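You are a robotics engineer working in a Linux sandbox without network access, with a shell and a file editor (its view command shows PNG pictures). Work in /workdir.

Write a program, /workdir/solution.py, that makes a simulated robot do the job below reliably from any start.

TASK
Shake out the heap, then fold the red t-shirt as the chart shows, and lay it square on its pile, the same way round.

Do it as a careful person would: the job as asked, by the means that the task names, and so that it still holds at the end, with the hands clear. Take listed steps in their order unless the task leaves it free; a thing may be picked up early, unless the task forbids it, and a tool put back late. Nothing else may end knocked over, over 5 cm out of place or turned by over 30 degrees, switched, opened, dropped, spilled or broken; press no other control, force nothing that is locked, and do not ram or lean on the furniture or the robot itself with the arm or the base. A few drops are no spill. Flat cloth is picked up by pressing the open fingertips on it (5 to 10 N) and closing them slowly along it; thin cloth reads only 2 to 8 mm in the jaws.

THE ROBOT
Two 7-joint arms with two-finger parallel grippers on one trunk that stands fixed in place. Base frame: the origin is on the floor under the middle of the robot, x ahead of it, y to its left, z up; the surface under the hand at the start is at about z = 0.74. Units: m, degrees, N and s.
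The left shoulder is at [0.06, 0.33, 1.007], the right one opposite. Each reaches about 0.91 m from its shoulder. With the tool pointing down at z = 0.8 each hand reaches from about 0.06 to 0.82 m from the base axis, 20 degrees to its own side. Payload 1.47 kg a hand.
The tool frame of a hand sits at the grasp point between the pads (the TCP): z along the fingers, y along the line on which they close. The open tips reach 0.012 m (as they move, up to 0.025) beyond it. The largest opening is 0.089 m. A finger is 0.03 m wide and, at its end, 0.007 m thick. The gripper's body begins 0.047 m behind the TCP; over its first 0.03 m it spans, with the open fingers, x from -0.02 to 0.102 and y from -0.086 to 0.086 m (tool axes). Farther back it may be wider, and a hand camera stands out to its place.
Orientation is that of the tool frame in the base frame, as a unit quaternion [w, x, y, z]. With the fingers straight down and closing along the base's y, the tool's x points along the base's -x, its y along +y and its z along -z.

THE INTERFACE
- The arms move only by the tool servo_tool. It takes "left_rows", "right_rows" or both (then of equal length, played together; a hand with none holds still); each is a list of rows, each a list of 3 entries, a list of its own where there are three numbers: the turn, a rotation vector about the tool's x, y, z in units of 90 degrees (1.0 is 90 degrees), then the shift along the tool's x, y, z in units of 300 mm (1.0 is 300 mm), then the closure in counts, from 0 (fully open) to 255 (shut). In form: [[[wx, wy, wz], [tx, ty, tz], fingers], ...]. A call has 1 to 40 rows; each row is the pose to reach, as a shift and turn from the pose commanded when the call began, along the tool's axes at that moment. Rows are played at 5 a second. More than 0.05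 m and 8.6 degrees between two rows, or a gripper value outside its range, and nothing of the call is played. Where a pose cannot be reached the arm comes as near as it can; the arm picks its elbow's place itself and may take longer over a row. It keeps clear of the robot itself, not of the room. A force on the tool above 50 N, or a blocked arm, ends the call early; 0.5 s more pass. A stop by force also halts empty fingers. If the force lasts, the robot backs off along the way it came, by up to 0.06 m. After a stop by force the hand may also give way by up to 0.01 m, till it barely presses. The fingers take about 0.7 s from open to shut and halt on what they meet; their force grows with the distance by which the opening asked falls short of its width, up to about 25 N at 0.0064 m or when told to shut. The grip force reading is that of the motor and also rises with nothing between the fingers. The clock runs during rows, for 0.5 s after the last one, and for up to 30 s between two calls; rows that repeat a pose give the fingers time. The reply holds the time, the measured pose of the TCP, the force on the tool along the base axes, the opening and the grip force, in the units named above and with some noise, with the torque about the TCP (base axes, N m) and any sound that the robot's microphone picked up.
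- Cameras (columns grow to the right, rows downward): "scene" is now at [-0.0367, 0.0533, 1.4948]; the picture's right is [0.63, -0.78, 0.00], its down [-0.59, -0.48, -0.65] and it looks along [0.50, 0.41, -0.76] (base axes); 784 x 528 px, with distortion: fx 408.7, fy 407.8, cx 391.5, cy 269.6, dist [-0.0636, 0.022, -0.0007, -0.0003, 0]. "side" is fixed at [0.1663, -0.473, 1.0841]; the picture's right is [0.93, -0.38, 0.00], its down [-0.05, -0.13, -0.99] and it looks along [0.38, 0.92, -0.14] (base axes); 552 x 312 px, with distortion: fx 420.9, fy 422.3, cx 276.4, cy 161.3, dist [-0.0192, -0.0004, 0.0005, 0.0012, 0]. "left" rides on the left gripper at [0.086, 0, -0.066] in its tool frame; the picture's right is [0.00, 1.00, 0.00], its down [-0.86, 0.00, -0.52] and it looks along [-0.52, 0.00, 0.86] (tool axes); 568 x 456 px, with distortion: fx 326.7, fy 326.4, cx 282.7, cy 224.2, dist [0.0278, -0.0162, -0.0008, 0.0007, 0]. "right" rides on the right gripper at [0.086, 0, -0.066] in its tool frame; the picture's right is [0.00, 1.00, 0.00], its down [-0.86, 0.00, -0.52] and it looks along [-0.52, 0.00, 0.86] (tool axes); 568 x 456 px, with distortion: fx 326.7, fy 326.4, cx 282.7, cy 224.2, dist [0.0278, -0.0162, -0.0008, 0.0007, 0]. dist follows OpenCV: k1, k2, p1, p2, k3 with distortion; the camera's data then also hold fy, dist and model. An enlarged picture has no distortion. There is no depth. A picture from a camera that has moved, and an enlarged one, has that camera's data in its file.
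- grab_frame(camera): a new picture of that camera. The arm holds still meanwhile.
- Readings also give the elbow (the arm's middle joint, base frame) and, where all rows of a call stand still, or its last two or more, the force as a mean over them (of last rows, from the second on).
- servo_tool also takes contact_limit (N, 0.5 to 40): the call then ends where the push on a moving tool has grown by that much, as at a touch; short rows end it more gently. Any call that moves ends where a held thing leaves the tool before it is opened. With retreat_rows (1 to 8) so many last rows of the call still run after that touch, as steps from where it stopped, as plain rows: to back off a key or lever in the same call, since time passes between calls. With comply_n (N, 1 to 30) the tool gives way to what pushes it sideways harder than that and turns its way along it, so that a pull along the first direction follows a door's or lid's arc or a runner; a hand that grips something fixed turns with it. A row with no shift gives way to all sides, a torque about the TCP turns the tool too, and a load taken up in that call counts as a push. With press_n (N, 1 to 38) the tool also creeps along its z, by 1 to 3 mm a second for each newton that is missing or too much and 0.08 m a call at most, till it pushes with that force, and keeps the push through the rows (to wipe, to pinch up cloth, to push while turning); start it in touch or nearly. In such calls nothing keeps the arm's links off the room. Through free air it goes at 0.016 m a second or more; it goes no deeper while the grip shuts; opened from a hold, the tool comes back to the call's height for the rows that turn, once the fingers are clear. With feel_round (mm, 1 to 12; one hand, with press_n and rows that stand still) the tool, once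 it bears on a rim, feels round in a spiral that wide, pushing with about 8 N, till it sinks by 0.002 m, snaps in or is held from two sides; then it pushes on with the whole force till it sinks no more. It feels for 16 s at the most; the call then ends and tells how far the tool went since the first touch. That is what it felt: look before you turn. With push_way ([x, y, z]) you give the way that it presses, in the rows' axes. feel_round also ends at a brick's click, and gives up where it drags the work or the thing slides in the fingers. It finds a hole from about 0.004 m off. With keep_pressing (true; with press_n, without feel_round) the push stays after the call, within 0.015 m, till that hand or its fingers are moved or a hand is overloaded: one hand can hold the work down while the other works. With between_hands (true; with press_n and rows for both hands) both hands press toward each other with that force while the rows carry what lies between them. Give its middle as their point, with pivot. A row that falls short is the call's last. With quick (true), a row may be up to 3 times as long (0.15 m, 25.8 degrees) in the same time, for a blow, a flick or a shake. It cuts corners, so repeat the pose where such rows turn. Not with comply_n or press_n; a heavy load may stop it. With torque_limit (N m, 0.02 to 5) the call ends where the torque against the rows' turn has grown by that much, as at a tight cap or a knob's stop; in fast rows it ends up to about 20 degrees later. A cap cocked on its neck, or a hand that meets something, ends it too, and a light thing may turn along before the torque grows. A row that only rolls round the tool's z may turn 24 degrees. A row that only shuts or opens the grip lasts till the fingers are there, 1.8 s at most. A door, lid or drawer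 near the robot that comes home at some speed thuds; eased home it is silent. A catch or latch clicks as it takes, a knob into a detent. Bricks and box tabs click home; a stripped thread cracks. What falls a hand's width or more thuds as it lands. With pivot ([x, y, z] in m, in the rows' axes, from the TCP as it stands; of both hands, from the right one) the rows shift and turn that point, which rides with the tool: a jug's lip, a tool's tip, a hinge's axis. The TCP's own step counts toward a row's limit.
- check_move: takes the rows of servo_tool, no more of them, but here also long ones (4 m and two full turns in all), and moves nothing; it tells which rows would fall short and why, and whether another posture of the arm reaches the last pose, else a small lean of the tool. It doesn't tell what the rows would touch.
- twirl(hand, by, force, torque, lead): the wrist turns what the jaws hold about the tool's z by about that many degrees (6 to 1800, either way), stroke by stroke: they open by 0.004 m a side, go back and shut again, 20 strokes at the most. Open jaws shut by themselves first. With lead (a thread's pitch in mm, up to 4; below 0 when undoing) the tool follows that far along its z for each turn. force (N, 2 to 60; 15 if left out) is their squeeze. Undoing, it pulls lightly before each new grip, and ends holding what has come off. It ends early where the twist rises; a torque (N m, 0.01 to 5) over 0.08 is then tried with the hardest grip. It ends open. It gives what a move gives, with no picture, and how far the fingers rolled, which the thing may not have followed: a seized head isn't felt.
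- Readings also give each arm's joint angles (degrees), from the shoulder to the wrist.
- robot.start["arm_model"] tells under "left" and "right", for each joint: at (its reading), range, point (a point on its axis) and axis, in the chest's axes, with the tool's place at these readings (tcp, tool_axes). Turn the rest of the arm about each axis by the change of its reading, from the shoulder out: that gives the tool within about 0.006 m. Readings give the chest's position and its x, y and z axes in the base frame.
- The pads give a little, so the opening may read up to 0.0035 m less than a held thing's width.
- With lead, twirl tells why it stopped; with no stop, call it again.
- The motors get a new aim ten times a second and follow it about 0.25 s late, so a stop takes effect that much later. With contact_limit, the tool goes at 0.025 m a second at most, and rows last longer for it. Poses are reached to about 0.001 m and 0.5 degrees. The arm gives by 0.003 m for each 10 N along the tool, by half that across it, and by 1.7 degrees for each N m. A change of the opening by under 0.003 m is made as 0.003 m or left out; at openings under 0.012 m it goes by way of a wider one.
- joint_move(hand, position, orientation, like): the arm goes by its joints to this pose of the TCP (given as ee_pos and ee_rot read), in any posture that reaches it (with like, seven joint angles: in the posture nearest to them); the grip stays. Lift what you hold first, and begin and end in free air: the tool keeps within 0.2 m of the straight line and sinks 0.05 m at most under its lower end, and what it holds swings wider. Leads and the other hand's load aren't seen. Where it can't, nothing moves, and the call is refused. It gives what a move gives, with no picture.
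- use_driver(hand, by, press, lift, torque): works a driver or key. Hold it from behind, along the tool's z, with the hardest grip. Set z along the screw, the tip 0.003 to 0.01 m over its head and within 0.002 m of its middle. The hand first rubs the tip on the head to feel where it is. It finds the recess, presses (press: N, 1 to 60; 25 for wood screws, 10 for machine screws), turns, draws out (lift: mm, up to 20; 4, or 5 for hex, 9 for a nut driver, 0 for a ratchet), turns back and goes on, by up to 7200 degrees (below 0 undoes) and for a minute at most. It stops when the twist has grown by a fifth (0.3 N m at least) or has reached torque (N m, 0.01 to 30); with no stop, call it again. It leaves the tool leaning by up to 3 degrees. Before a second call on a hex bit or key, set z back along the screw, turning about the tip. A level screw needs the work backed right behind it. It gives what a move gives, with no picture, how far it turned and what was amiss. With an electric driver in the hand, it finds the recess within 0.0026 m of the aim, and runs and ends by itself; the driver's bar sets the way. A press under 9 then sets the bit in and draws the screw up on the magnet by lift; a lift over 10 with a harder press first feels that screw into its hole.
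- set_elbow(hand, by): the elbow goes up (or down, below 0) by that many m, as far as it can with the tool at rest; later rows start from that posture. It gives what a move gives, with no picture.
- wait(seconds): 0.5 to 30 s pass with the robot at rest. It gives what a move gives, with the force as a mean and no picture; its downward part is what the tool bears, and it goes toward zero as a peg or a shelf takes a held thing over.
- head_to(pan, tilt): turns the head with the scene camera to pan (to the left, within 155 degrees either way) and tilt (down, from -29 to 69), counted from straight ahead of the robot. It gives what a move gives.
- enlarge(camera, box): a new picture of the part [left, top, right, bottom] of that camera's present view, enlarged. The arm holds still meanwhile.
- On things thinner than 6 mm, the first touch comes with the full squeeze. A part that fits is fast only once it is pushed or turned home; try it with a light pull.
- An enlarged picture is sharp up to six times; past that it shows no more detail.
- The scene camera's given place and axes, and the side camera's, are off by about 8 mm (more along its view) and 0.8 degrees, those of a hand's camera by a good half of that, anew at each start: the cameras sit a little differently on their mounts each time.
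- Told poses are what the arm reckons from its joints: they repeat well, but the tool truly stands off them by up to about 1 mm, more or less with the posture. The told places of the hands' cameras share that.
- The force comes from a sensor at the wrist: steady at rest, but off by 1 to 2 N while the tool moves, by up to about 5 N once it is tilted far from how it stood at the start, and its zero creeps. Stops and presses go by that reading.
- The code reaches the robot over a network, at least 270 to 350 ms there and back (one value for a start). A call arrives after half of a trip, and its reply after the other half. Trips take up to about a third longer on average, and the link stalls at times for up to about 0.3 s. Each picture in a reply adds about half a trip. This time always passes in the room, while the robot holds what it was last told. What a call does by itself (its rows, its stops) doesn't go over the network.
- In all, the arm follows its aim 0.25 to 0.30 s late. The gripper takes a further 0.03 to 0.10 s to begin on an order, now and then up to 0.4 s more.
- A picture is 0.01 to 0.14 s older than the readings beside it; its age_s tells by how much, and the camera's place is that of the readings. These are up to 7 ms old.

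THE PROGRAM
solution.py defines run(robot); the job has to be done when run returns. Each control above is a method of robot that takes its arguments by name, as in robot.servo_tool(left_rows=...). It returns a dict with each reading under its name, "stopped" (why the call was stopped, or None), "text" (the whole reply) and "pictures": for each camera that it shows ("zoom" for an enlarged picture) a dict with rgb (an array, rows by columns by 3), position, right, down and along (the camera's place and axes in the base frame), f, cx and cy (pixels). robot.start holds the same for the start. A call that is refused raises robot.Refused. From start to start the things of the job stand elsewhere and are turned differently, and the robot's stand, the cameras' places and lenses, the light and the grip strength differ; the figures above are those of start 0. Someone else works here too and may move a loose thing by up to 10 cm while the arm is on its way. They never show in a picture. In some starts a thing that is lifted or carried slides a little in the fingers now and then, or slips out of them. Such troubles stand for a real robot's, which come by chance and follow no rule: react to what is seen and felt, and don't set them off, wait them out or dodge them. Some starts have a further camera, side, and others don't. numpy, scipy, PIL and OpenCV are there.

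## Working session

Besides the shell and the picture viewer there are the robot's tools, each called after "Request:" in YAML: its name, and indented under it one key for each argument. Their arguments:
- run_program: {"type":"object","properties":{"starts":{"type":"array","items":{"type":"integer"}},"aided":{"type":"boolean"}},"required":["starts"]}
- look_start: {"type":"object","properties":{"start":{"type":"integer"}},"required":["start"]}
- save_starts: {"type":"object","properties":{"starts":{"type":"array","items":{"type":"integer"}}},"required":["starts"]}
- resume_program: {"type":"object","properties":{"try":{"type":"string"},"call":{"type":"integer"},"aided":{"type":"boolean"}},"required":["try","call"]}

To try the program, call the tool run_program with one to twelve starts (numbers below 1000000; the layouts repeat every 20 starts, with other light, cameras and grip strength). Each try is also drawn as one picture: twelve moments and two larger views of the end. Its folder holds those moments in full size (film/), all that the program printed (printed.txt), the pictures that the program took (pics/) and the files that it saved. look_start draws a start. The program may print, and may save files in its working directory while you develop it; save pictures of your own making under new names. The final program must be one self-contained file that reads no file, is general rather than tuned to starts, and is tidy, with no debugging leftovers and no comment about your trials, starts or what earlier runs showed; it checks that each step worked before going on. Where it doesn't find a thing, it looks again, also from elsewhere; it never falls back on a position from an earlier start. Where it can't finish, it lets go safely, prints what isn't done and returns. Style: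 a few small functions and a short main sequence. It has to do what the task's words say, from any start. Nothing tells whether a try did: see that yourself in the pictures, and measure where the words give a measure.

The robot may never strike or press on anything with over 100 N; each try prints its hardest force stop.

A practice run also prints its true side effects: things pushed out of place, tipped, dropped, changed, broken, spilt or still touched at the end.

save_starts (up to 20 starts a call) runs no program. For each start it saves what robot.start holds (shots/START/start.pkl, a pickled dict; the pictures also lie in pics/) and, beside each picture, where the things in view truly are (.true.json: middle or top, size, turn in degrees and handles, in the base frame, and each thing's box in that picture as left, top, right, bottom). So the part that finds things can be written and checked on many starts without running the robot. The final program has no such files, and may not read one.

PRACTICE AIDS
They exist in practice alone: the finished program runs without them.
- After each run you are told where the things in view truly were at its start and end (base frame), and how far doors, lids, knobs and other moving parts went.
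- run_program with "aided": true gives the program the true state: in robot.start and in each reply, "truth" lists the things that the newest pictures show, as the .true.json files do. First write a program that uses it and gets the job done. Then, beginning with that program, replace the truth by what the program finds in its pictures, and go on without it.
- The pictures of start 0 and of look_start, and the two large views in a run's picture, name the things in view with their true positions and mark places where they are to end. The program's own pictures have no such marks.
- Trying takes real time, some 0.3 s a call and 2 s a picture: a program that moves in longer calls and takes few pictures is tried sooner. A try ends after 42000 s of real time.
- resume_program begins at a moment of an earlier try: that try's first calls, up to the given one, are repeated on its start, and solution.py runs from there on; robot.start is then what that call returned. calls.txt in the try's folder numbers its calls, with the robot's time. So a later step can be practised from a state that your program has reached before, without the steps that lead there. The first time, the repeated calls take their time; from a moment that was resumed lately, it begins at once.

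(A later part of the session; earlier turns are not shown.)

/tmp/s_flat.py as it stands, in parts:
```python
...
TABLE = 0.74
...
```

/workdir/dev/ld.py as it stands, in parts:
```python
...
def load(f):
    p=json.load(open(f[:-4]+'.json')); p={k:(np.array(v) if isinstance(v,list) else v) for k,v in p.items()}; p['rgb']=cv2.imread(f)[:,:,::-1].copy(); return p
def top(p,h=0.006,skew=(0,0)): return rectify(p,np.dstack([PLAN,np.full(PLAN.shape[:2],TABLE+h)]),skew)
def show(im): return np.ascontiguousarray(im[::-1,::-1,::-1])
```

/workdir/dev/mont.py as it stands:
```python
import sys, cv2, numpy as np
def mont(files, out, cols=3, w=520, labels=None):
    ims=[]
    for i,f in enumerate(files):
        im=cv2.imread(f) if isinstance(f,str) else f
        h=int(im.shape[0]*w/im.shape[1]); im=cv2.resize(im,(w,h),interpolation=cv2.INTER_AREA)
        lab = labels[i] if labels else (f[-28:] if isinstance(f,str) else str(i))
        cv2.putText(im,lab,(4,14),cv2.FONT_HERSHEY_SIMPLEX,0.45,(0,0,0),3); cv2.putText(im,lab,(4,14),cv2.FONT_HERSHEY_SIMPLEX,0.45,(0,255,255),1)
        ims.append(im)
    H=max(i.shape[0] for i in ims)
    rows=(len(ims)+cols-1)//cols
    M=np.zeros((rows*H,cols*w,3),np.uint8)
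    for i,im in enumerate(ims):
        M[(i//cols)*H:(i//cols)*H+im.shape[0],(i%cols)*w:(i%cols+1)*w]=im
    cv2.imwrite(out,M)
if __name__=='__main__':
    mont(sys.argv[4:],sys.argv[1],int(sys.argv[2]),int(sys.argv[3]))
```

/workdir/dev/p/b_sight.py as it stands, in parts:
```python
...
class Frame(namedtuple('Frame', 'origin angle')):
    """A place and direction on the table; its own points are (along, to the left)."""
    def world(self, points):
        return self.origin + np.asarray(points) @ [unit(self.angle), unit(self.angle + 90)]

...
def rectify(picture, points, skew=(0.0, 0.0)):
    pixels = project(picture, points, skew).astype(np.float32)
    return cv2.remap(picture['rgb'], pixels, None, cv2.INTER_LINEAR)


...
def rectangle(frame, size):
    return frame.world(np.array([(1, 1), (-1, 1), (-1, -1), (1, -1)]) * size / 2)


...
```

```bash
cd /workdir; for k in 200 201 202 203 204 205 206 207 208 209 210 211; do echo -n "$k calls $(wc -l < runs/019_start$k/calls.txt) grabs: "; grep grab_frame runs/019_start$k/calls.txt | awk '{printf "%s ", $1}'; echo; echo -n "     pics: "; ls runs/019_start$k/pics/*_left.png | xargs -n1 basename | cut -c1-3 | tr '\n' ' '; echo; done; ls -la --time-style=full-iso runs/019_start207/pics | tail -20; cat dev/ld.py; cat dev/en.py | head -60
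```

```text
200 calls 106 grabs: 4 6 8 10 27 38 47 55 64 72 81 83 85 87 102 104 106 
     pics: 000 005 007 010 012 034 050 062 072 083 093 104 107 109 111 129 131 133 
201 calls 104 grabs: 4 6 8 10 27 39 47 55 62 71 80 82 84 86 100 102 104 
     pics: 000 005 007 010 012 035 052 063 073 082 093 104 106 109 111 127 130 132 
202 calls 107 grabs: 4 6 8 10 26 38 47 56 65 73 82 84 86 88 103 105 107 
     pics: 000 005 007 010 012 033 050 062 073 084 094 105 107 110 112 130 132 134 
203 calls 124 grabs: 4 6 8 10 24 35 48 58 68 76 84 93 102 104 106 108 120 122 124 
     pics: 000 005 007 010 013 031 047 064 077 090 100 109 120 130 132 135 137 151 153 155 
204 calls 139 grabs: 4 6 8 10 28 39 56 67 77 85 94 102 111 113 115 117 135 137 139 
     pics: 000 005 007 010 012 035 051 073 088 101 110 121 130 141 143 145 147 168 170 172 
205 calls 105 grabs: 4 6 8 10 26 37 45 55 63 72 80 82 84 86 101 103 105 
     pics: 000 005 007 010 012 033 049 060 073 083 094 104 107 109 111 129 131 133 
206 calls 128 grabs: 4 6 8 10 24 34 46 58 67 75 85 94 103 105 107 109 124 126 128 
     pics: 000 005 007 010 012 031 045 061 077 088 098 110 120 131 133 135 138 155 157 159 
207 calls 129 grabs: 4 6 8 10 27 38 46 56 65 73 80 89 98 100 102 104 125 127 129 
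     pics: 000 005 007 010 012 035 050 061 074 085 095 103 114 125 127 129 132 155 157 160 
208 calls 129 grabs: 4 6 8 10 28 39 53 64 73 81 89 97 106 108 110 112 125 127 129 
     pics: 000 005 007 010 012 036 052 070 085 096 106 115 125 135 137 139 142 157 159 161 
209 calls 110 grabs: 4 6 8 10 26 37 46 55 64 73 82 84 86 88 106 108 110 
     pics: 000 005 007 010 012 033 049 061 072 083 094 105 107 110 112 133 135 138 
210 calls 131 grabs: 4 6 8 10 28 38 51 62 71 80 89 97 106 108 110 112 127 129 131 
     pics: 000 005 007 010 012 036 049 067 082 093 104 115 124 135 137 139 141 158 160 163 
211 calls 102 grabs: 4 6 8 10 25 37 45 53 60 69 78 80 82 84 98 100 102 
     pics: 000 005 007 010 012 032 049 060 070 079 090 101 104 106 108 125 127 129 
-rw-r--r-- 1 agent agent    278 1970-01-01 00:00:00.000000000 +0000 095_left.json
-rw-r--r-- 1 agent agent 325815 1970-01-01 00:00:00.000000000 +0000 095_left.png
-rw-r--r-- 1 agent agent    275 1970-01-01 00:00:00.000000000 +0000 103_left.json
-rw-r--r-- 1 agent agent 329614 1970-01-01 00:00:00.000000000 +0000 103_left.png
-rw-r--r-- 1 agent agent    278 1970-01-01 00:00:00.000000000 +0000 114_left.json
-rw-r--r-- 1 agent agent 326863 1970-01-01 00:00:00.000000000 +0000 114_left.png
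-rw-r--r-- 1 agent agent    278 1970-01-01 00:00:00.000000000 +0000 125_left.json
-rw-r--r-- 1 agent agent 320589 1970-01-01 00:00:00.000000000 +0000 125_left.png
-rw-r--r-- 1 agent agent    279 1970-01-01 00:00:00.000000000 +0000 127_left.json
-rw-r--r-- 1 agent agent 322429 1970-01-01 00:00:00.000000000 +0000 127_left.png
-rw-r--r-- 1 agent agent    279 1970-01-01 00:00:00.000000000 +0000 129_left.json
-rw-r--r-- 1 agent agent 341525 1970-01-01 00:00:00.000000000 +0000 129_left.png
-rw-r--r-- 1 agent agent    277 1970-01-01 00:00:00.000000000 +0000 132_left.json
-rw-r--r-- 1 agent agent 320402 1970-01-01 00:00:00.000000000 +0000 132_left.png
-rw-r--r-- 1 agent agent    276 1970-01-01 00:00:00.000000000 +0000 155_left.json
-rw-r--r-- 1 agent agent 309324 1970-01-01 00:00:00.000000000 +0000 155_left.png
-rw-r--r-- 1 agent agent    277 1970-01-01 00:00:00.000000000 +0000 157_left.json
-rw-r--r-- 1 agent agent 310675 1970-01-01 00:00:00.000000000 +0000 157_left.png
-rw-r--r-- 1 agent agent    276 1970-01-01 00:00:00.000000000 +0000 160_left.json
-rw-r--r-- 1 agent agent 316271 1970-01-01 00:00:00.000000000 +0000 160_left.png
"""Loads the dev program's functions and real pictures."""
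import sys, json, glob, os; sys.path.insert(0,'/workdir/dev')
from mont import mont
_d=os.getcwd(); os.chdir('/tmp')
exec(''.join(open(f'/workdir/dev/p/{f}.py').read() for f in ('a_motion','b_sight','c_job','z_dev','v'))); os.chdir(_d)
def load(f):
    p=json.load(open(f[:-4]+'.json')); p={k:(np.array(v) if isinstance(v,list) else v) for k,v in p.items()}; p['rgb']=cv2.imread(f)[:,:,::-1].copy(); return p
def top(p,h=0.006,skew=(0,0)): return rectify(p,np.dstack([PLAN,np.full(PLAN.shape[:2],TABLE+h)]),skew)
def show(im): return np.ascontiguousarray(im[::-1,::-1,::-1])
"""en.py run [starts]: packet on the table, on the pile (in the pile's true frame) and from the side."""
import sys; sys.path.insert(0,'/workdir/dev')
from st import *
def framed(f,fr,z,half=(0.16,0.14),res=0.0008):
    G=np.dstack(np.meshgrid(np.arange(half[0],-half[0],-res),np.arange(half[1],-half[1],-res),indexing='ij')); W=fr.world(G)
    im=rectify(load(f[0]),np.dstack([W,np.full(W.shape[:2],TABLE+z)]),f[1])[:,:,::-1].copy(); im=np.clip(255*(im/np.percentile(im,97))**0.75*0.95,0,255).astype(np.uint8)
    px=lambda a,b:(int((half[1]-b)/res),int((half[0]-a)/res)); cv2.rectangle(im,px(0.11,0.09),px(-0.11,-0.09),(0,255,0),1); return im
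def fl(s): return [float(x) for x in re.findall(r'-?\d+\.?\d*(?:e-?\d+)?',s.replace('float64',''))]
if __name__=='__main__':
  run=sys.argv[1]; ds=[f'runs/{run}_start{s}' for s in sys.argv[2].split(',')] if len(sys.argv)>2 else sorted(glob.glob(f'runs/{run}_start*'),key=lambda d:int(d.split('start')[1]))
  ims=[];labs=[]
  for d in ds:
    S=steps(d); txt=open(d+'/log.txt').read(); s=d.split('start')[1]
    if 'STEP end' not in txt: continue
    cut=txt.find('STEP',txt.rindex('STEP end')+8); txt=txt[:cut] if cut>0 else txt
    if 'truth' in txt: txt=txt[:txt.rindex('on pile')]
    p=fl(re.findall(r'^pile.*',txt,re.M)[-1]); pk=fl(re.findall(r'^folded.*',txt,re.M)[-1]); k=max(i for i,(n,f) in enumerate(S) if n=='end+0')
    ims+=[framed((S[k-1][1],p[6:8]),Frame(np.array(pk[:2]),pk[2]),0.012),framed((S[k][1],p[6:8]),Frame(np.array(p[:2]),p[2]),p[5]+0.018)]
    side=sorted(glob.glob(d+'/pics/*_side.png')); z=ims[-1]*0
    if len(side)>1:
        P=load(side[-1]); c=project(P,np.r_[p[:2],0.8]).astype(int); im=P['rgb'][:,:,::-1]; cut=cv2.getRectSubPix(np.ascontiguousarray(im),(220,125),tuple(map(float,c))); z[:199]=cv2.resize(cut,(350,199),interpolation=cv2.INTER_CUBIC)
    P=load(sorted(glob.glob(d+'/pics/*_scene.png'))[-1]); c=project(P,np.r_[p[:2],0.8]); cut=cv2.getRectSubPix(np.ascontiguousarray(P['rgb'][:,:,::-1]),(190,109),tuple(map(float,c))); z[199:]=cv2.resize(cut,(350,z.shape[0]-199),interpolation=cv2.INTER_CUBIC)
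    ims.append(z); labs+=[s,s,s]
    t=re.findall(r'truth \[\[.*top (\S+) centre (\[.*?\]) corners (.*)',txt)[-1]; tp=eval(re.findall(r'truth pile (.*)',txt)[-1]); c,yaw=max((q for q in tp),key=lambda q:q[0][2]); F=Frame(np.array(c[:2]),yaw+90)
    print(s,'top',t[0],'centre',(F.own(np.array(eval(t[1])[:2]))*1000).round(),'corners',(F.own(np.array(eval(t[2]))[:,:2])*1000).round().astype(int).tolist(),'packet',pk[3:],'pile err',(F.own(np.array(p[:2]))*1000).round(),round(p[2]-F.angle,1))
  mont(ims,'/workdir/dev/m1.png',6,320,labs)
```

```bash
cd /workdir; sed -n 340,640p solution.py
```

```text
    return PLAN[ball].mean(0) if g[peak] > 1.6 * b[peak] + 10 and 20 < ball.sum() < 200 else None


def folded_shirt(image, near):
    """Frame (toward the collar), size and print's ball of the nearest neat folded shirt lying face up, or None."""
    for piece in sorted(pieces(red_cloth(image)), key=lambda piece: norm(PLAN[piece].mean(0) - near)):
        hull = cv2.convexHull(border(piece).astype(np.float32))[:, 0]
        centre, size, angle = cv2.minAreaRect(hull)
        size, angle = (size, angle) if size[0] > size[1] else (size[::-1], angle + 90)
        ball = find_ball(image, area_of(hull))
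        if ball is not None and np.abs(size - FOLDED).max() < 0.04 and cv2.contourArea(hull) > 0.87 * np.prod(size):
            angle += 180 * ((ball - centre) @ unit(angle) > 0)
            return Frame(np.array(centre), wrap(angle)), np.array(size), ball
    return None


class Eyes:
    """Looks down with the left hand's camera."""

    def __init__(self, arms):
        self.arms, self.skew, self.pile, self.image = arms, (0.0, 0.0), None, None

    def plan(self, picture, height):
        return rectify(picture, np.dstack([PLAN, np.full(PLAN.shape[:2], TABLE + height)]), self.skew)

    @staticmethod
    def viewpoint(xy, height, heading=0.0):
        """The pose from which the camera looks straight down on that place."""
        view = pose('left', xy, height, heading, GRIP_GAP[-1], heading, 25)
        return pose('left', xy - view.rot.apply(CAMERA)[:2] + 0.05 * unit(heading), height - 0.11, heading, GRIP_GAP[-1], heading, 25)

    def picture(self, view):
        aside = shifted(PARKED, [0, min(view.tip[1] - 0.06, 0), 0])
        self.arms.move({'left': view, 'right': aside, 'speed': 0.55}, {'rows': 2})
        reply = self.arms.robot.grab_frame(camera='left')
        return reply['pictures']['left']

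    def find_pile(self):
        """Finds the pile; three views of its print give its height and the error of the camera's aim."""
        for xy in ((0.4, 0.2), (0.4, 0.0), (0.5, 0.55)):
            first = self.picture(self.viewpoint(np.array(xy), 0.62))
            seen = folded_shirt(self.plan(first, 0.05), self.pile.frame.origin if self.pile else xy)
            if seen:
                break
        else:
            raise Setback('the pile is not to be seen')
        middle = seen[0].origin
        pictures = [first] + [self.picture(self.viewpoint(middle, 0.55, radial('left', middle) + turn)) for turn in (-50, 80)]
        found = [folded_shirt(self.plan(picture, 0.05), middle) for picture in pictures]
        if None in found:
            raise Setback('the pile is not to be seen')
        pixels = [project(picture, np.r_[shirt[2], TABLE + 0.05], self.skew) for picture, shirt in zip(pictures, found)]
        solved = optimize.least_squares(
            lambda p: np.ravel([project(picture, p[:3], p[3:]) - pixel for picture, pixel in zip(pictures, pixels)]),
            [*middle, TABLE + 0.05, 0, 0]).x
        self.skew, height = solved[3:], solved[2] - TABLE
        top = folded_shirt(self.plan(pictures[-1], height), middle) or found[-1]
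        self.pile = Pile(*top[:2], height)

    def loose_shirt(self, xy=(0.42, 0.46), height=0.62, level=0.005):
        """The mask of the shirt on the table as seen from over that place, or None."""
        self.image = self.plan(self.picture(self.viewpoint(np.array(xy), height)), level)
        self.arms.raise_elbows()
        off_pile = self.pile.clearance()
        found = [piece for piece in pieces(red_cloth(self.image) & (off_pile > 0.012) & ~self.shadow()) if off_pile[piece].max() > 0.08]
        return max(found, key=lambda piece: np.sum(off_pile[piece]), default=None)

    def shirt(self, *view):
        """The mask of the shirt on the table, looked for from further places if need be."""
        for place in (view, [(0.44, 0.75)], [(0.44, 0.15)]):
            mask = self.loose_shirt(*place)
            if mask is not None:
                return mask
        raise Setback('the shirt is not to be seen')

    def top_of_pile(self, side):
        """The mask of the shirt on the pile as seen from over its middle (0) or one of its sides (1, -1)."""
        view = self.viewpoint(self.pile.frame.world((0.0, 0.11 * side)), 0.55)
        self.image = self.plan(self.picture(view), self.pile.height + 0.025)
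        on_pile = self.pile.clearance() < 0
        return max(pieces(red_cloth(self.image)), key=lambda piece: np.sum(piece & on_pile), default=on_pile)

    def face_up(self, mask, hem):
        """Whether the part of the print that shows nearest the hem is its broad lettering."""
        r, g, b = colours(self.image)
        light = (g > 0.55 * r) & (b > 0.5 * r) & (depth(depth(mask) > -0.03) > 0.036)
        across, up = Frame(np.mean(hem, 0), bearing(hem[1] - hem[0])).own(PLAN[ndimage.binary_opening(light)]).T
        across, up = across[np.abs(across) < 0.08], up[np.abs(across) < 0.08]
        return len(up) > 20 and np.ptp(across[up < up.min() + 0.025]) > 0.066

    def shadow(self):
        """The part of the table that the pile hides from the camera."""
        view = self.arms.at['left']
        eye = view.tip + view.rot.apply(CAMERA)
        top = rectangle(self.pile.frame, self.pile.size + 0.024)
        return area_of(eye[:2] + (top - eye[:2]) / (1 - self.pile.height / (eye[2] - TABLE)))


# ---------------------------------------------------------------- handling cloth

# A point on the cloth's edge, and the bearing from there into the cloth.
Spot = namedtuple('Spot', 'xy inward')
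# The fingers' opening, how far in the inner one lands, the cloth's thickness there, and the lean toward the cloth.
Pinch = namedtuple('Pinch', 'gap depth thick tilt')
END_PINCH = Pinch(0.035, 0.036, 0.004, 0)
EDGE_PINCH = Pinch(0.03, 0.02, 0.002, 8)
STRIP_PINCH = Pinch(0.036, 0.024, 0.003, 10)
PACKET_PINCH = Pinch(0.045, 0.035, 0.006, 12)
# Paths (x, y, height) along which one hand draws the hanging shirt out on the table.
TRAIL = {'left': ((0.38, 0.75, 0.56), (0.38, 0.75, 0.48), (0.42, 0.55, 0.25), (0.46, 0.32, 0.03)),
         'right': ((0.42, 0.38, 0.5), (0.42, 0.44, 0.42), (0.44, 0.42, 0.25), (0.52, 0.3, 0.03))}
ASIDE = {'left': above('left', 0.3, 0.72, 0.35, GRIP_GAP[-1]), 'right': PARKED}


def heading_for(hand, spot, turn):
    """A wrist heading that closes the fingers across the edge, or level if the hand must lean to get there."""
    natural = radial(hand, spot.xy)
    crosswise = wrap(spot.inward + 90 - natural + turn / 2, 180) - turn / 2
    lean = abs(lean_needed(hand, np.r_[spot.xy, TABLE]))
    limit = np.degrees(np.arcsin(0.06 / np.sin(np.radians(lean)))) if lean > 3.5 else 180
    return natural + np.clip(crosswise, -limit, limit)


def crowded(spots):
    """Whether the left arm, stretched out to its spot, would be in the right hand's way."""
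    reach = [norm(spot.xy - SHOULDER['left'][:2]) for spot in spots.values()]
    return len(reach) == 2 and reach[1] < 0.19 + 0.8 * (reach[0] - 0.55)


class Hold:
    """Cloth pinched by one hand or both; line is the bearing from right hand to left, to_line the one it will get."""

    def __init__(self, arms, spots, pinch, to_line=None):
        self.arms, self.hands = arms, list(spots)
        self.width, self.line = self.span([spot.xy for spot in spots.values()])
        turn = 0.0 if to_line is None else wrap(to_line - self.line)
        self.heading = {hand: heading_for(hand, spot, turn) for hand, spot in spots.items()}
        self.splay = 13.0 * (0 < self.width < 0.22)
        if crowded(spots):
            self.take({'left': spots['left']}, pinch)
            arms.move({'left': self.one('left', np.array([0.42, max(spots['left'].xy[1], spots['right'].xy[1] + 0.22)]), 0.15)})
            spots = {'right': spots['right']}
        self.take(spots, pinch)
        self.width, self.line = self.span([arms.at[hand].tip[:2] for hand in self.hands])
        self.check()

    @staticmethod
    def span(points):
        return norm(points[0] - points[-1]), bearing(points[0] - points[-1])

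    def one(self, hand, xy, height, turn=0.0, lean=(0.0, 0.0), gap=0.0):
        lean = np.asarray(lean) - SIGN[hand] * self.splay * unit(self.line + turn)
        return pose(hand, xy, height, self.heading[hand] + turn, gap, bearing(lean), norm(lean))

    def both(self, middle, height, line):
        """A leg that brings the middle of the held edge there."""
        return {hand: self.one(hand, middle + SIGN[hand] * self.width / 2 * unit(line), height, wrap(line - self.line))
                for hand in self.hands}

    def middle(self):
        return np.mean([self.arms.at[hand].tip[:2] for hand in self.hands], 0)

    def take(self, spots, pinch):
        """Pinches the spots; a hand that comes up empty tries again farther in."""
        self.press_and_shut(spots, pinch)
        missed = {hand: spot for hand, spot in spots.items() if not self.arms.holds(hand)}
        if missed:
            self.press_and_shut(missed, pinch._replace(gap=pinch.gap + 0.01, depth=pinch.depth + 0.012))

    def press_and_shut(self, spots, pinch):
        """Presses the open fingertips on the edge and slides the outer finger up to the inner one."""
        def over(height):
            return {hand: self.one(hand, spot.xy + (pinch.depth - pinch.gap / 2) * unit(spot.inward), pinch.thick + height, 0,
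                                   pinch.tilt * unit(spot.inward), pinch.gap) for hand, spot in spots.items()}

        self.arms.move({**over(0.13), 'speed': 0.5}, over(0.04), {**over(0.014), 'rows': 2}, {'rows': 1})
        self.arms.resync(spots)
        pressed, shut = self.arms.feel_down(over(0.0)), {}
        for hand, p in pressed.items():
            closing = p.rot.apply([0, 1, 0])
            shut[hand] = shifted(p, closing * (closing[:2] @ unit(spots[hand].inward)) * pinch.gap / 2, 0.0)
        self.arms.move(pressed, {**shut, 'rows': 3})

    def check(self):
        if not all(self.arms.holds(hand) for hand in self.hands):
            raise Setback('the cloth is not in the fingers')

    def carry(self, *legs, speed=0.22):
        self.arms.move(*legs, speed=speed)
        self.check()


def let_go(arms, hands=HANDS, gap=0.03, sweep=(0.0, 0.0)):
    """Opens the fingers, sweeps the held edge out flat, and rises."""
    def opened(hand, by, back):
        tip, rot = arms.at[hand][:2]
        tip = tip + by + rot.apply([0, 0, -back]) + [0, 0, gap / 2 * abs(rot.as_matrix()[2, 1])]
        return Pose(tip, clear_of_left_arm(tip, rot) if hand == 'right' else rot, gap)

    def leg(by, back=0.0, **pace):
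        return {**{hand: opened(hand, by, back) for hand in hands}, **pace}

    up = max(0.03, TABLE + 0.1 - min(arms.at[hand].tip[2] for hand in hands))
    arms.move(leg(np.zeros(3), rows=2), {'rows': 1}, leg(np.r_[sweep, 0], speed=0.08), leg(np.r_[sweep, 0.01], 0.035), leg(np.r_[sweep, up], 0.035))


def trail_out(arms, hand):
    """Lifts the held cloth clear with one hand, shakes it and draws it out along the table."""
    tip = arms.at[hand].tip
    high, low, *rest = [{hand: above(hand, *point)} for point in TRAIL[hand]]
    arms.move({hand: above(hand, *tip[:2], max(0.3, tip[2] - TABLE))}, high, *[{**low, 'speed': 0.7}, {**high, 'speed': 0.7}] * 3,
              {'rows': 2}, low, *rest, speed=0.3)
    let_go(arms, [hand], gap=0.05)


def put_down(arms):
    """Lets go safely; cloth that still hangs from a hand is first laid on the table."""
    for blocked in range(3):
        try:
            arms.resync(HANDS)
            if blocked:
                arms.move({'right': shifted(arms.at['right'], [0.05, -0.05, 0.01])}, speed=0.1)
            for hand in reversed(HANDS):
                if arms.at[hand].tip[2] < TABLE + 0.1:
                    let_go(arms, [hand], gap=0.05)
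            carrier = next(filter(arms.holds, HANDS), None)
            if carrier:
                other = HANDS[carrier == 'left']
                arms.move({other: shifted(arms.at[other], 0, 0.06), 'rows': 2}, {'rows': 2}, {other: ASIDE[other]}, speed=0.35)
                trail_out(arms, carrier)
            return
        except (Setback, arms.robot.Refused):
            continue


def attempt(step, arms, *args):
    """Runs a step and tells whether it came to its end; if not, the cloth is put down."""
    try:
        step(arms, *args)
        return True
    except (Setback, arms.robot.Refused):
        put_down(arms)
        return False


# ---------------------------------------------------------------- shaking out and spreading

SHAKING_PLACE = np.array([0.42, 0.4])
# Where the right hand starts to lay down the shirt held by its ends, and which way.
CUFF_TRACK = Frame(np.array([0.27, 0.283]), -12.0)
# Two corners of an opened shirt lie at least this far apart if they are cuffs, or a cuff and the hem's far end.
LONG_ENOUGH = 0.36
# Seconds after which spreading is given up.
PATIENCE = 1400


def assign(spots):
    """Gives two spots to the hands: to the left one that which lies farther to the left and ahead."""
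    return dict(zip(HANDS, sorted(spots, key=lambda spot: -spot.xy @ unit(65))))


def end_spots(mask, ends):
    return [Spot(end, bearing(PLAN[mask & (norm(PLAN - end) < 0.04)].mean(0) - end)) for end in ends]


def hem_spots(hem):
    frame = Frame(hem[0], bearing(hem[1] - hem[0]))
    return [Spot(frame.world((s, 0.002)), frame.angle + 90) for s in (0.02, norm(hem[1] - hem[0]) - 0.02)]


def within_reach(spots, pile):
    """Whether the hands get to these spots clear of each other, of the pile and of the table's ends."""
    places = np.array([spot.xy for spot in spots.values()])
    reach = norm(places - [SHOULDER[hand][:2] for hand in spots])
    if len(places) == 2 and (norm(places[1] - SHOULDER['left'][:2]) < 0.2 or norm(places[0] - places[1]) < 0.13):
        return False
    return (0.22 < reach.min() and reach.max() < 0.85 and 0.2 < places[:, 0].min() and places[:, 0].max() < 0.73
            and sample(pile.clearance(), places).min() > 0.055)


def lift_and_shake(arms, spots, pinch, line, height, widest):
    """Lifts the cloth clear, draws it out between the hands and shakes it."""
    hold = Hold(arms, spots, pinch, line)
    hold.carry(hold.both(hold.middle(), 0.12, hold.line),
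               hold.both((hold.middle() + SHAKING_PLACE) / 2, 0.3, hold.line + wrap(line - hold.line) / 3),
               hold.both(SHAKING_PLACE, height, line), speed=0.33)
    hold.splay = 0.0
    while hold.width < widest:
        step = np.clip((widest - hold.width) / 2.5, 0.014, 0.07)
        hold.width = min(widest, hold.width + step)
        hold.carry(hold.both(SHAKING_PLACE, height, line))
        if (arms.force('right') - arms.force('left'))[:2] @ unit(line) > 2.6:
            hold.width -= 0.8 * step
            break
    high, low = hold.both(SHAKING_PLACE, height, line), hold.both(SHAKING_PLACE + 0.02 * unit(line - 90), height - 0.08, line)
    hold.carry(high, *[low, high] * 3, {'rows': 2}, speed=0.7)
    return hold


def shake_by_ends(arms, eyes, spots):
    """Shakes the shirt by two ends and lays it away from the robot, so that the part that hung lowest lies open."""
```

```bash
cd /workdir; cat > dev/ck.py <<'EOF'
"""ck.py run 'start:x,y,turn' ...: the last three left pictures of an unaided try, in the true pile frame."""
import sys; sys.path.insert(0,'/workdir/dev')
from ld import *
def framed(f,fr,z,half=(0.17,0.15),res=0.0008):
    G=np.dstack(np.meshgrid(np.arange(half[0],-half[0],-res),np.arange(half[1],-half[1],-res),indexing='ij')); W=fr.world(G)
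    im=rectify(load(f),np.dstack([W,np.full(W.shape[:2],TABLE+z)]))[:,:,::-1].copy(); im=np.clip(255*(im/np.percentile(im,97))**0.75*0.95,0,255).astype(np.uint8)
    px=lambda a,b:(int((half[1]-b)/res),int((half[0]-a)/res))
    cv2.rectangle(im,px(0.1145,0.0945),px(-0.1145,-0.0945),(0,255,0),1)
    cv2.rectangle(im,px(0.1395,0.1195),px(-0.1395,-0.1195),(255,128,0),1); return im
run=sys.argv[1]; ims=[];labs=[]
for a in sys.argv[3:]:
    s,r=a.split(':'); x,y,t=map(float,r.split(',')); F=Frame(np.array([x,y]),t+90)
    fs=sorted(glob.glob(f'/workdir/runs/{run}_start{s}/pics/*_left.png'))[-3:]
    ims+=[framed(f,F,0.068) for f in fs]; labs+=[s]*3
mont(ims,sys.argv[2],6,320,labs)
EOF
python3 dev/ck.py 019 dev/m1.png 200:0.465,0.06,-86 201:0.392,0.055,-74 202:0.457,0.074,-86 203:0.352,0.03,-89 204:0.466,0.052,-91 205:0.455,0.039,-94
python3 dev/ck.py 019 dev/m2.png 206:0.403,0.077,-106 207:0.456,0.071,-63 208:0.482,0.077,-101 209:0.391,0.067,-83 210:0.474,0.077,-92 211:0.38,0.058,-99; cat dev/mont.py
```

```text
import sys, cv2, numpy as np
def mont(files, out, cols=3, w=520, labels=None):
    ims=[]
    for i,f in enumerate(files):
        im=cv2.imread(f) if isinstance(f,str) else f
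        h=int(im.shape[0]*w/im.shape[1]); im=cv2.resize(im,(w,h),interpolation=cv2.INTER_AREA)
        lab = labels[i] if labels else (f[-28:] if isinstance(f,str) else str(i))
        cv2.putText(im,lab,(4,14),cv2.FONT_HERSHEY_SIMPLEX,0.45,(0,0,0),3); cv2.putText(im,lab,(4,14),cv2.FONT_HERSHEY_SIMPLEX,0.45,(0,255,255),1)
        ims.append(im)
    H=max(i.shape[0] for i in ims)
    rows=(len(ims)+cols-1)//cols
    M=np.zeros((rows*H,cols*w,3),np.uint8)
    for i,im in enumerate(ims):
        M[(i//cols)*H:(i//cols)*H+im.shape[0],(i%cols)*w:(i%cols+1)*w]=im
    cv2.imwrite(out,M)
if __name__=='__main__':
    mont(sys.argv[4:],sys.argv[1],int(sys.argv[2]),int(sys.argv[3]))
```

View /workdir/dev/m1.png

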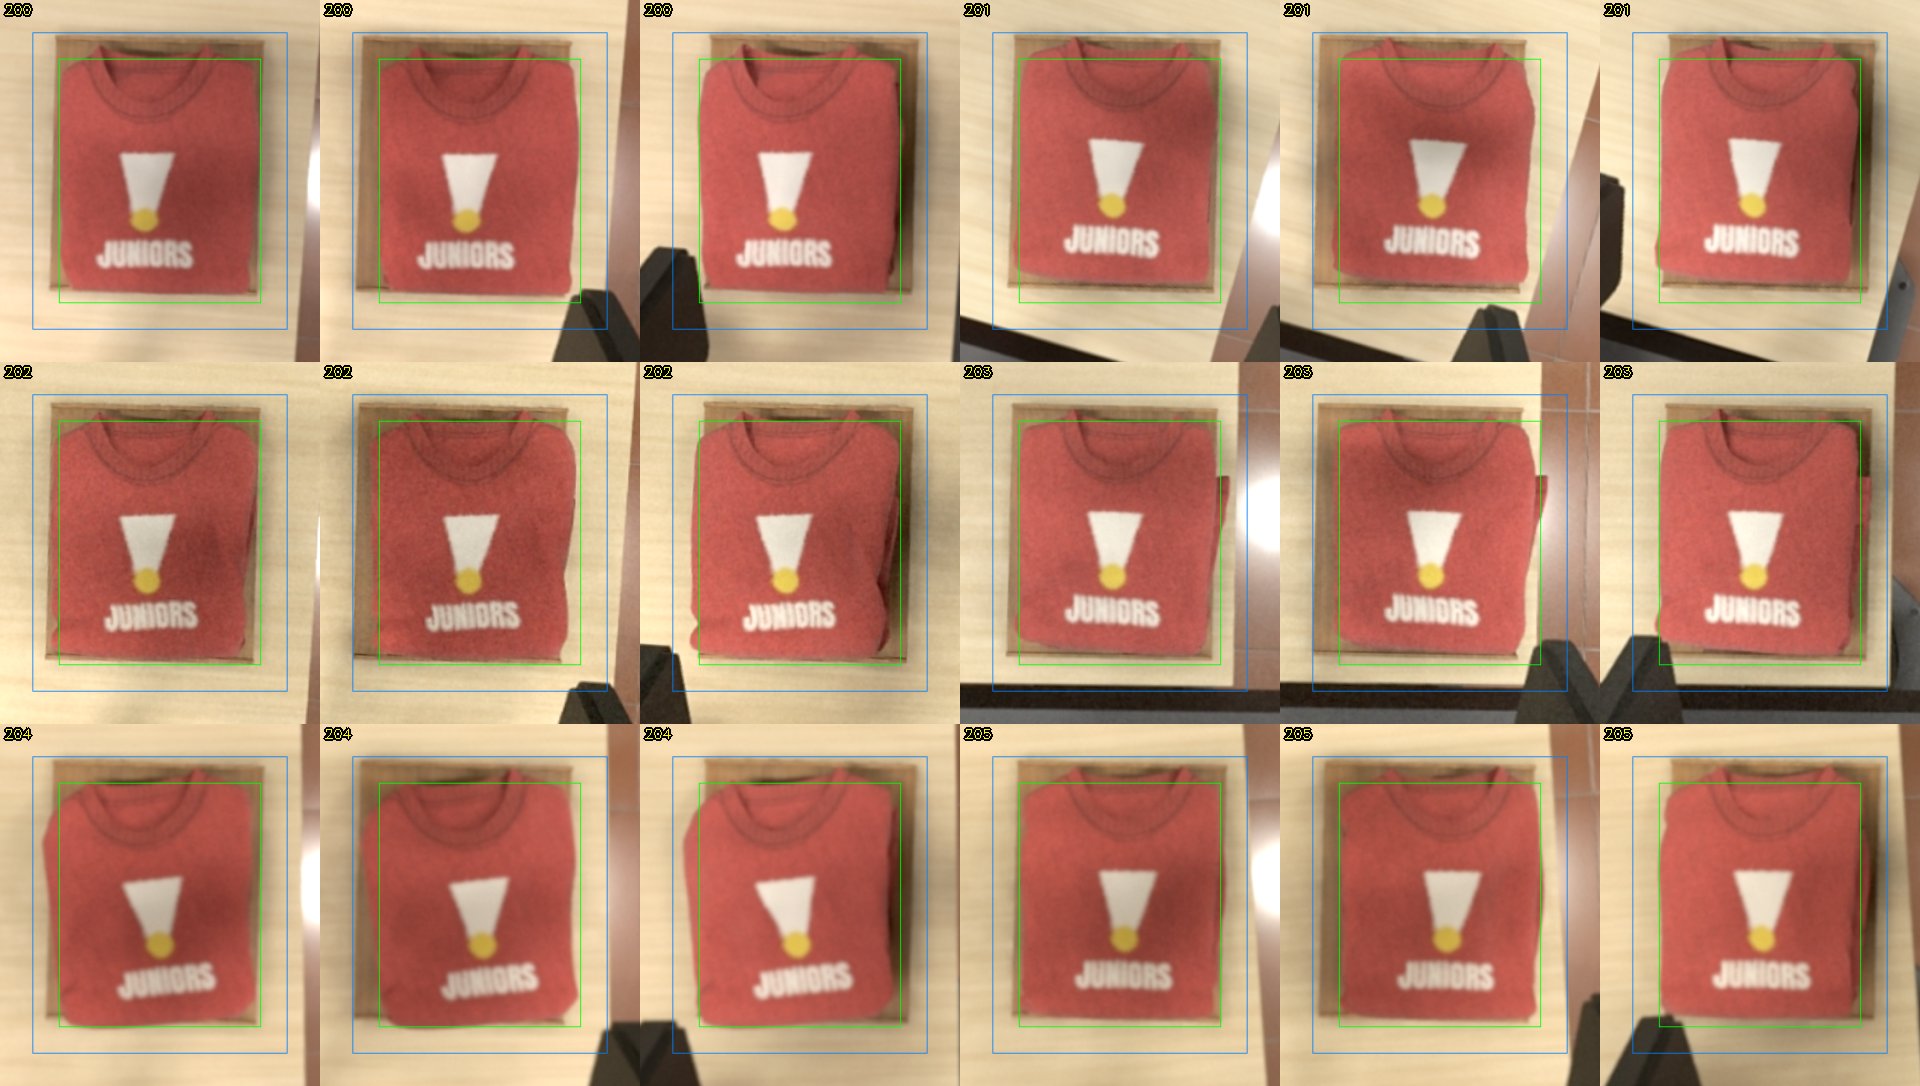

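View /workdir/dev/m2.png

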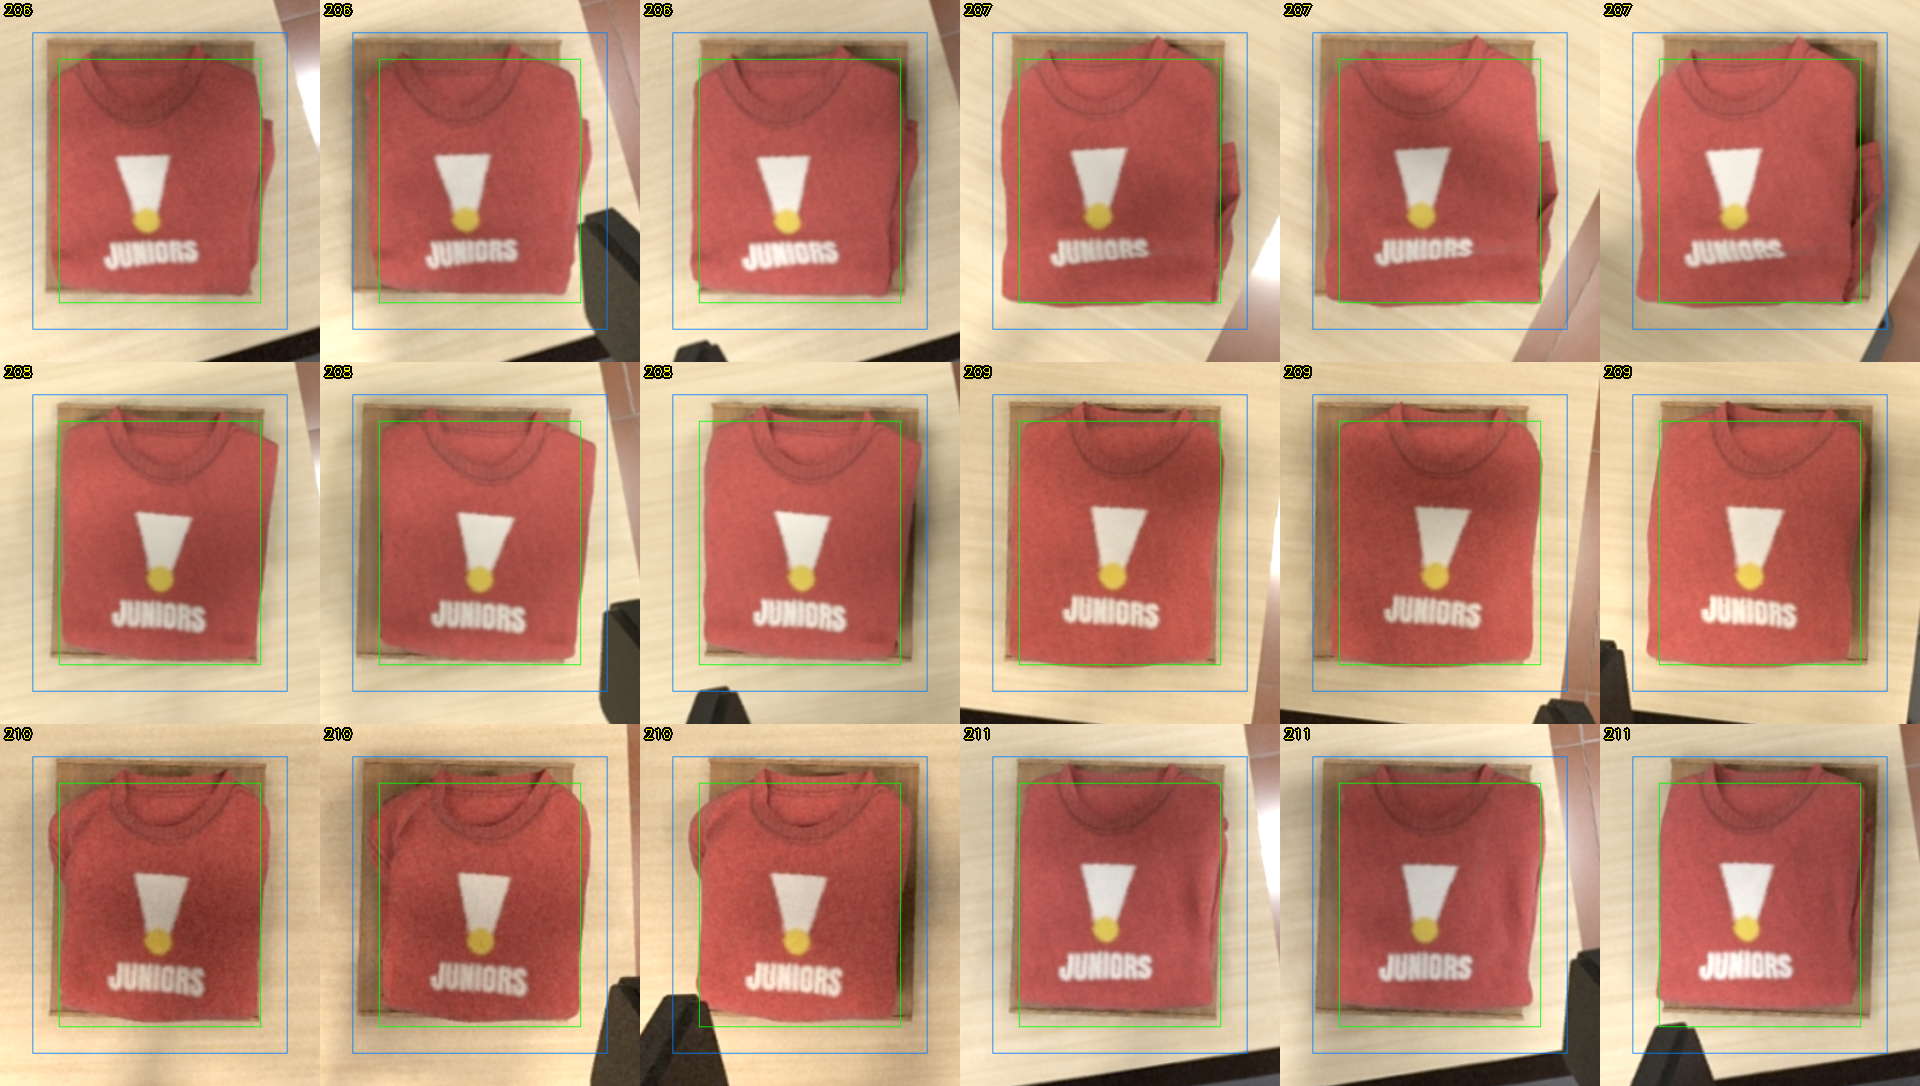

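View /workdir/runs/019_start207/film.png

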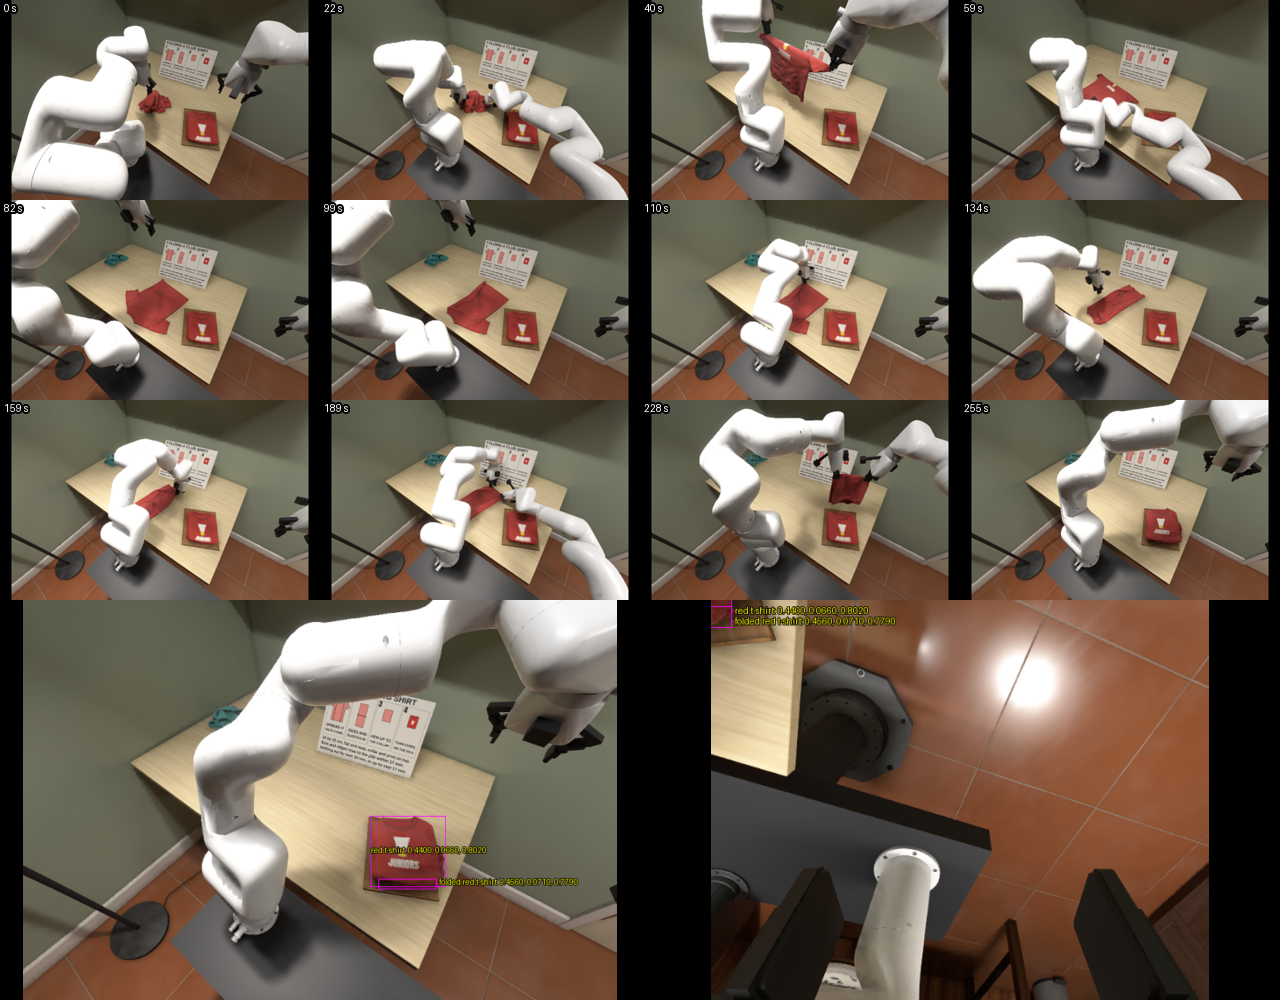

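```bash
cd /workdir; cat > dev/seq.py <<'EOF'
"""seq.py run start out: all left pictures of a try as top views."""
import sys; sys.path.insert(0,'/workdir/dev')
from ld import *
fs=sorted(glob.glob(f'/workdir/runs/{sys.argv[1]}_start{sys.argv[2]}/pics/*_left.png'))[4:]
ims=[]
for f in fs:
    im=show(top(load(f)))[20:350,110:460]; im=np.clip(255*(im/np.percentile(im,97))**0.75*0.95,0,255).astype(np.uint8); ims.append(im)
mont(ims,sys.argv[3],5,390,[os.path.basename(f)[:3] for f in fs])
EOF
python3 dev/seq.py 019 207 dev/m1.png
```

```text
(no output)
```

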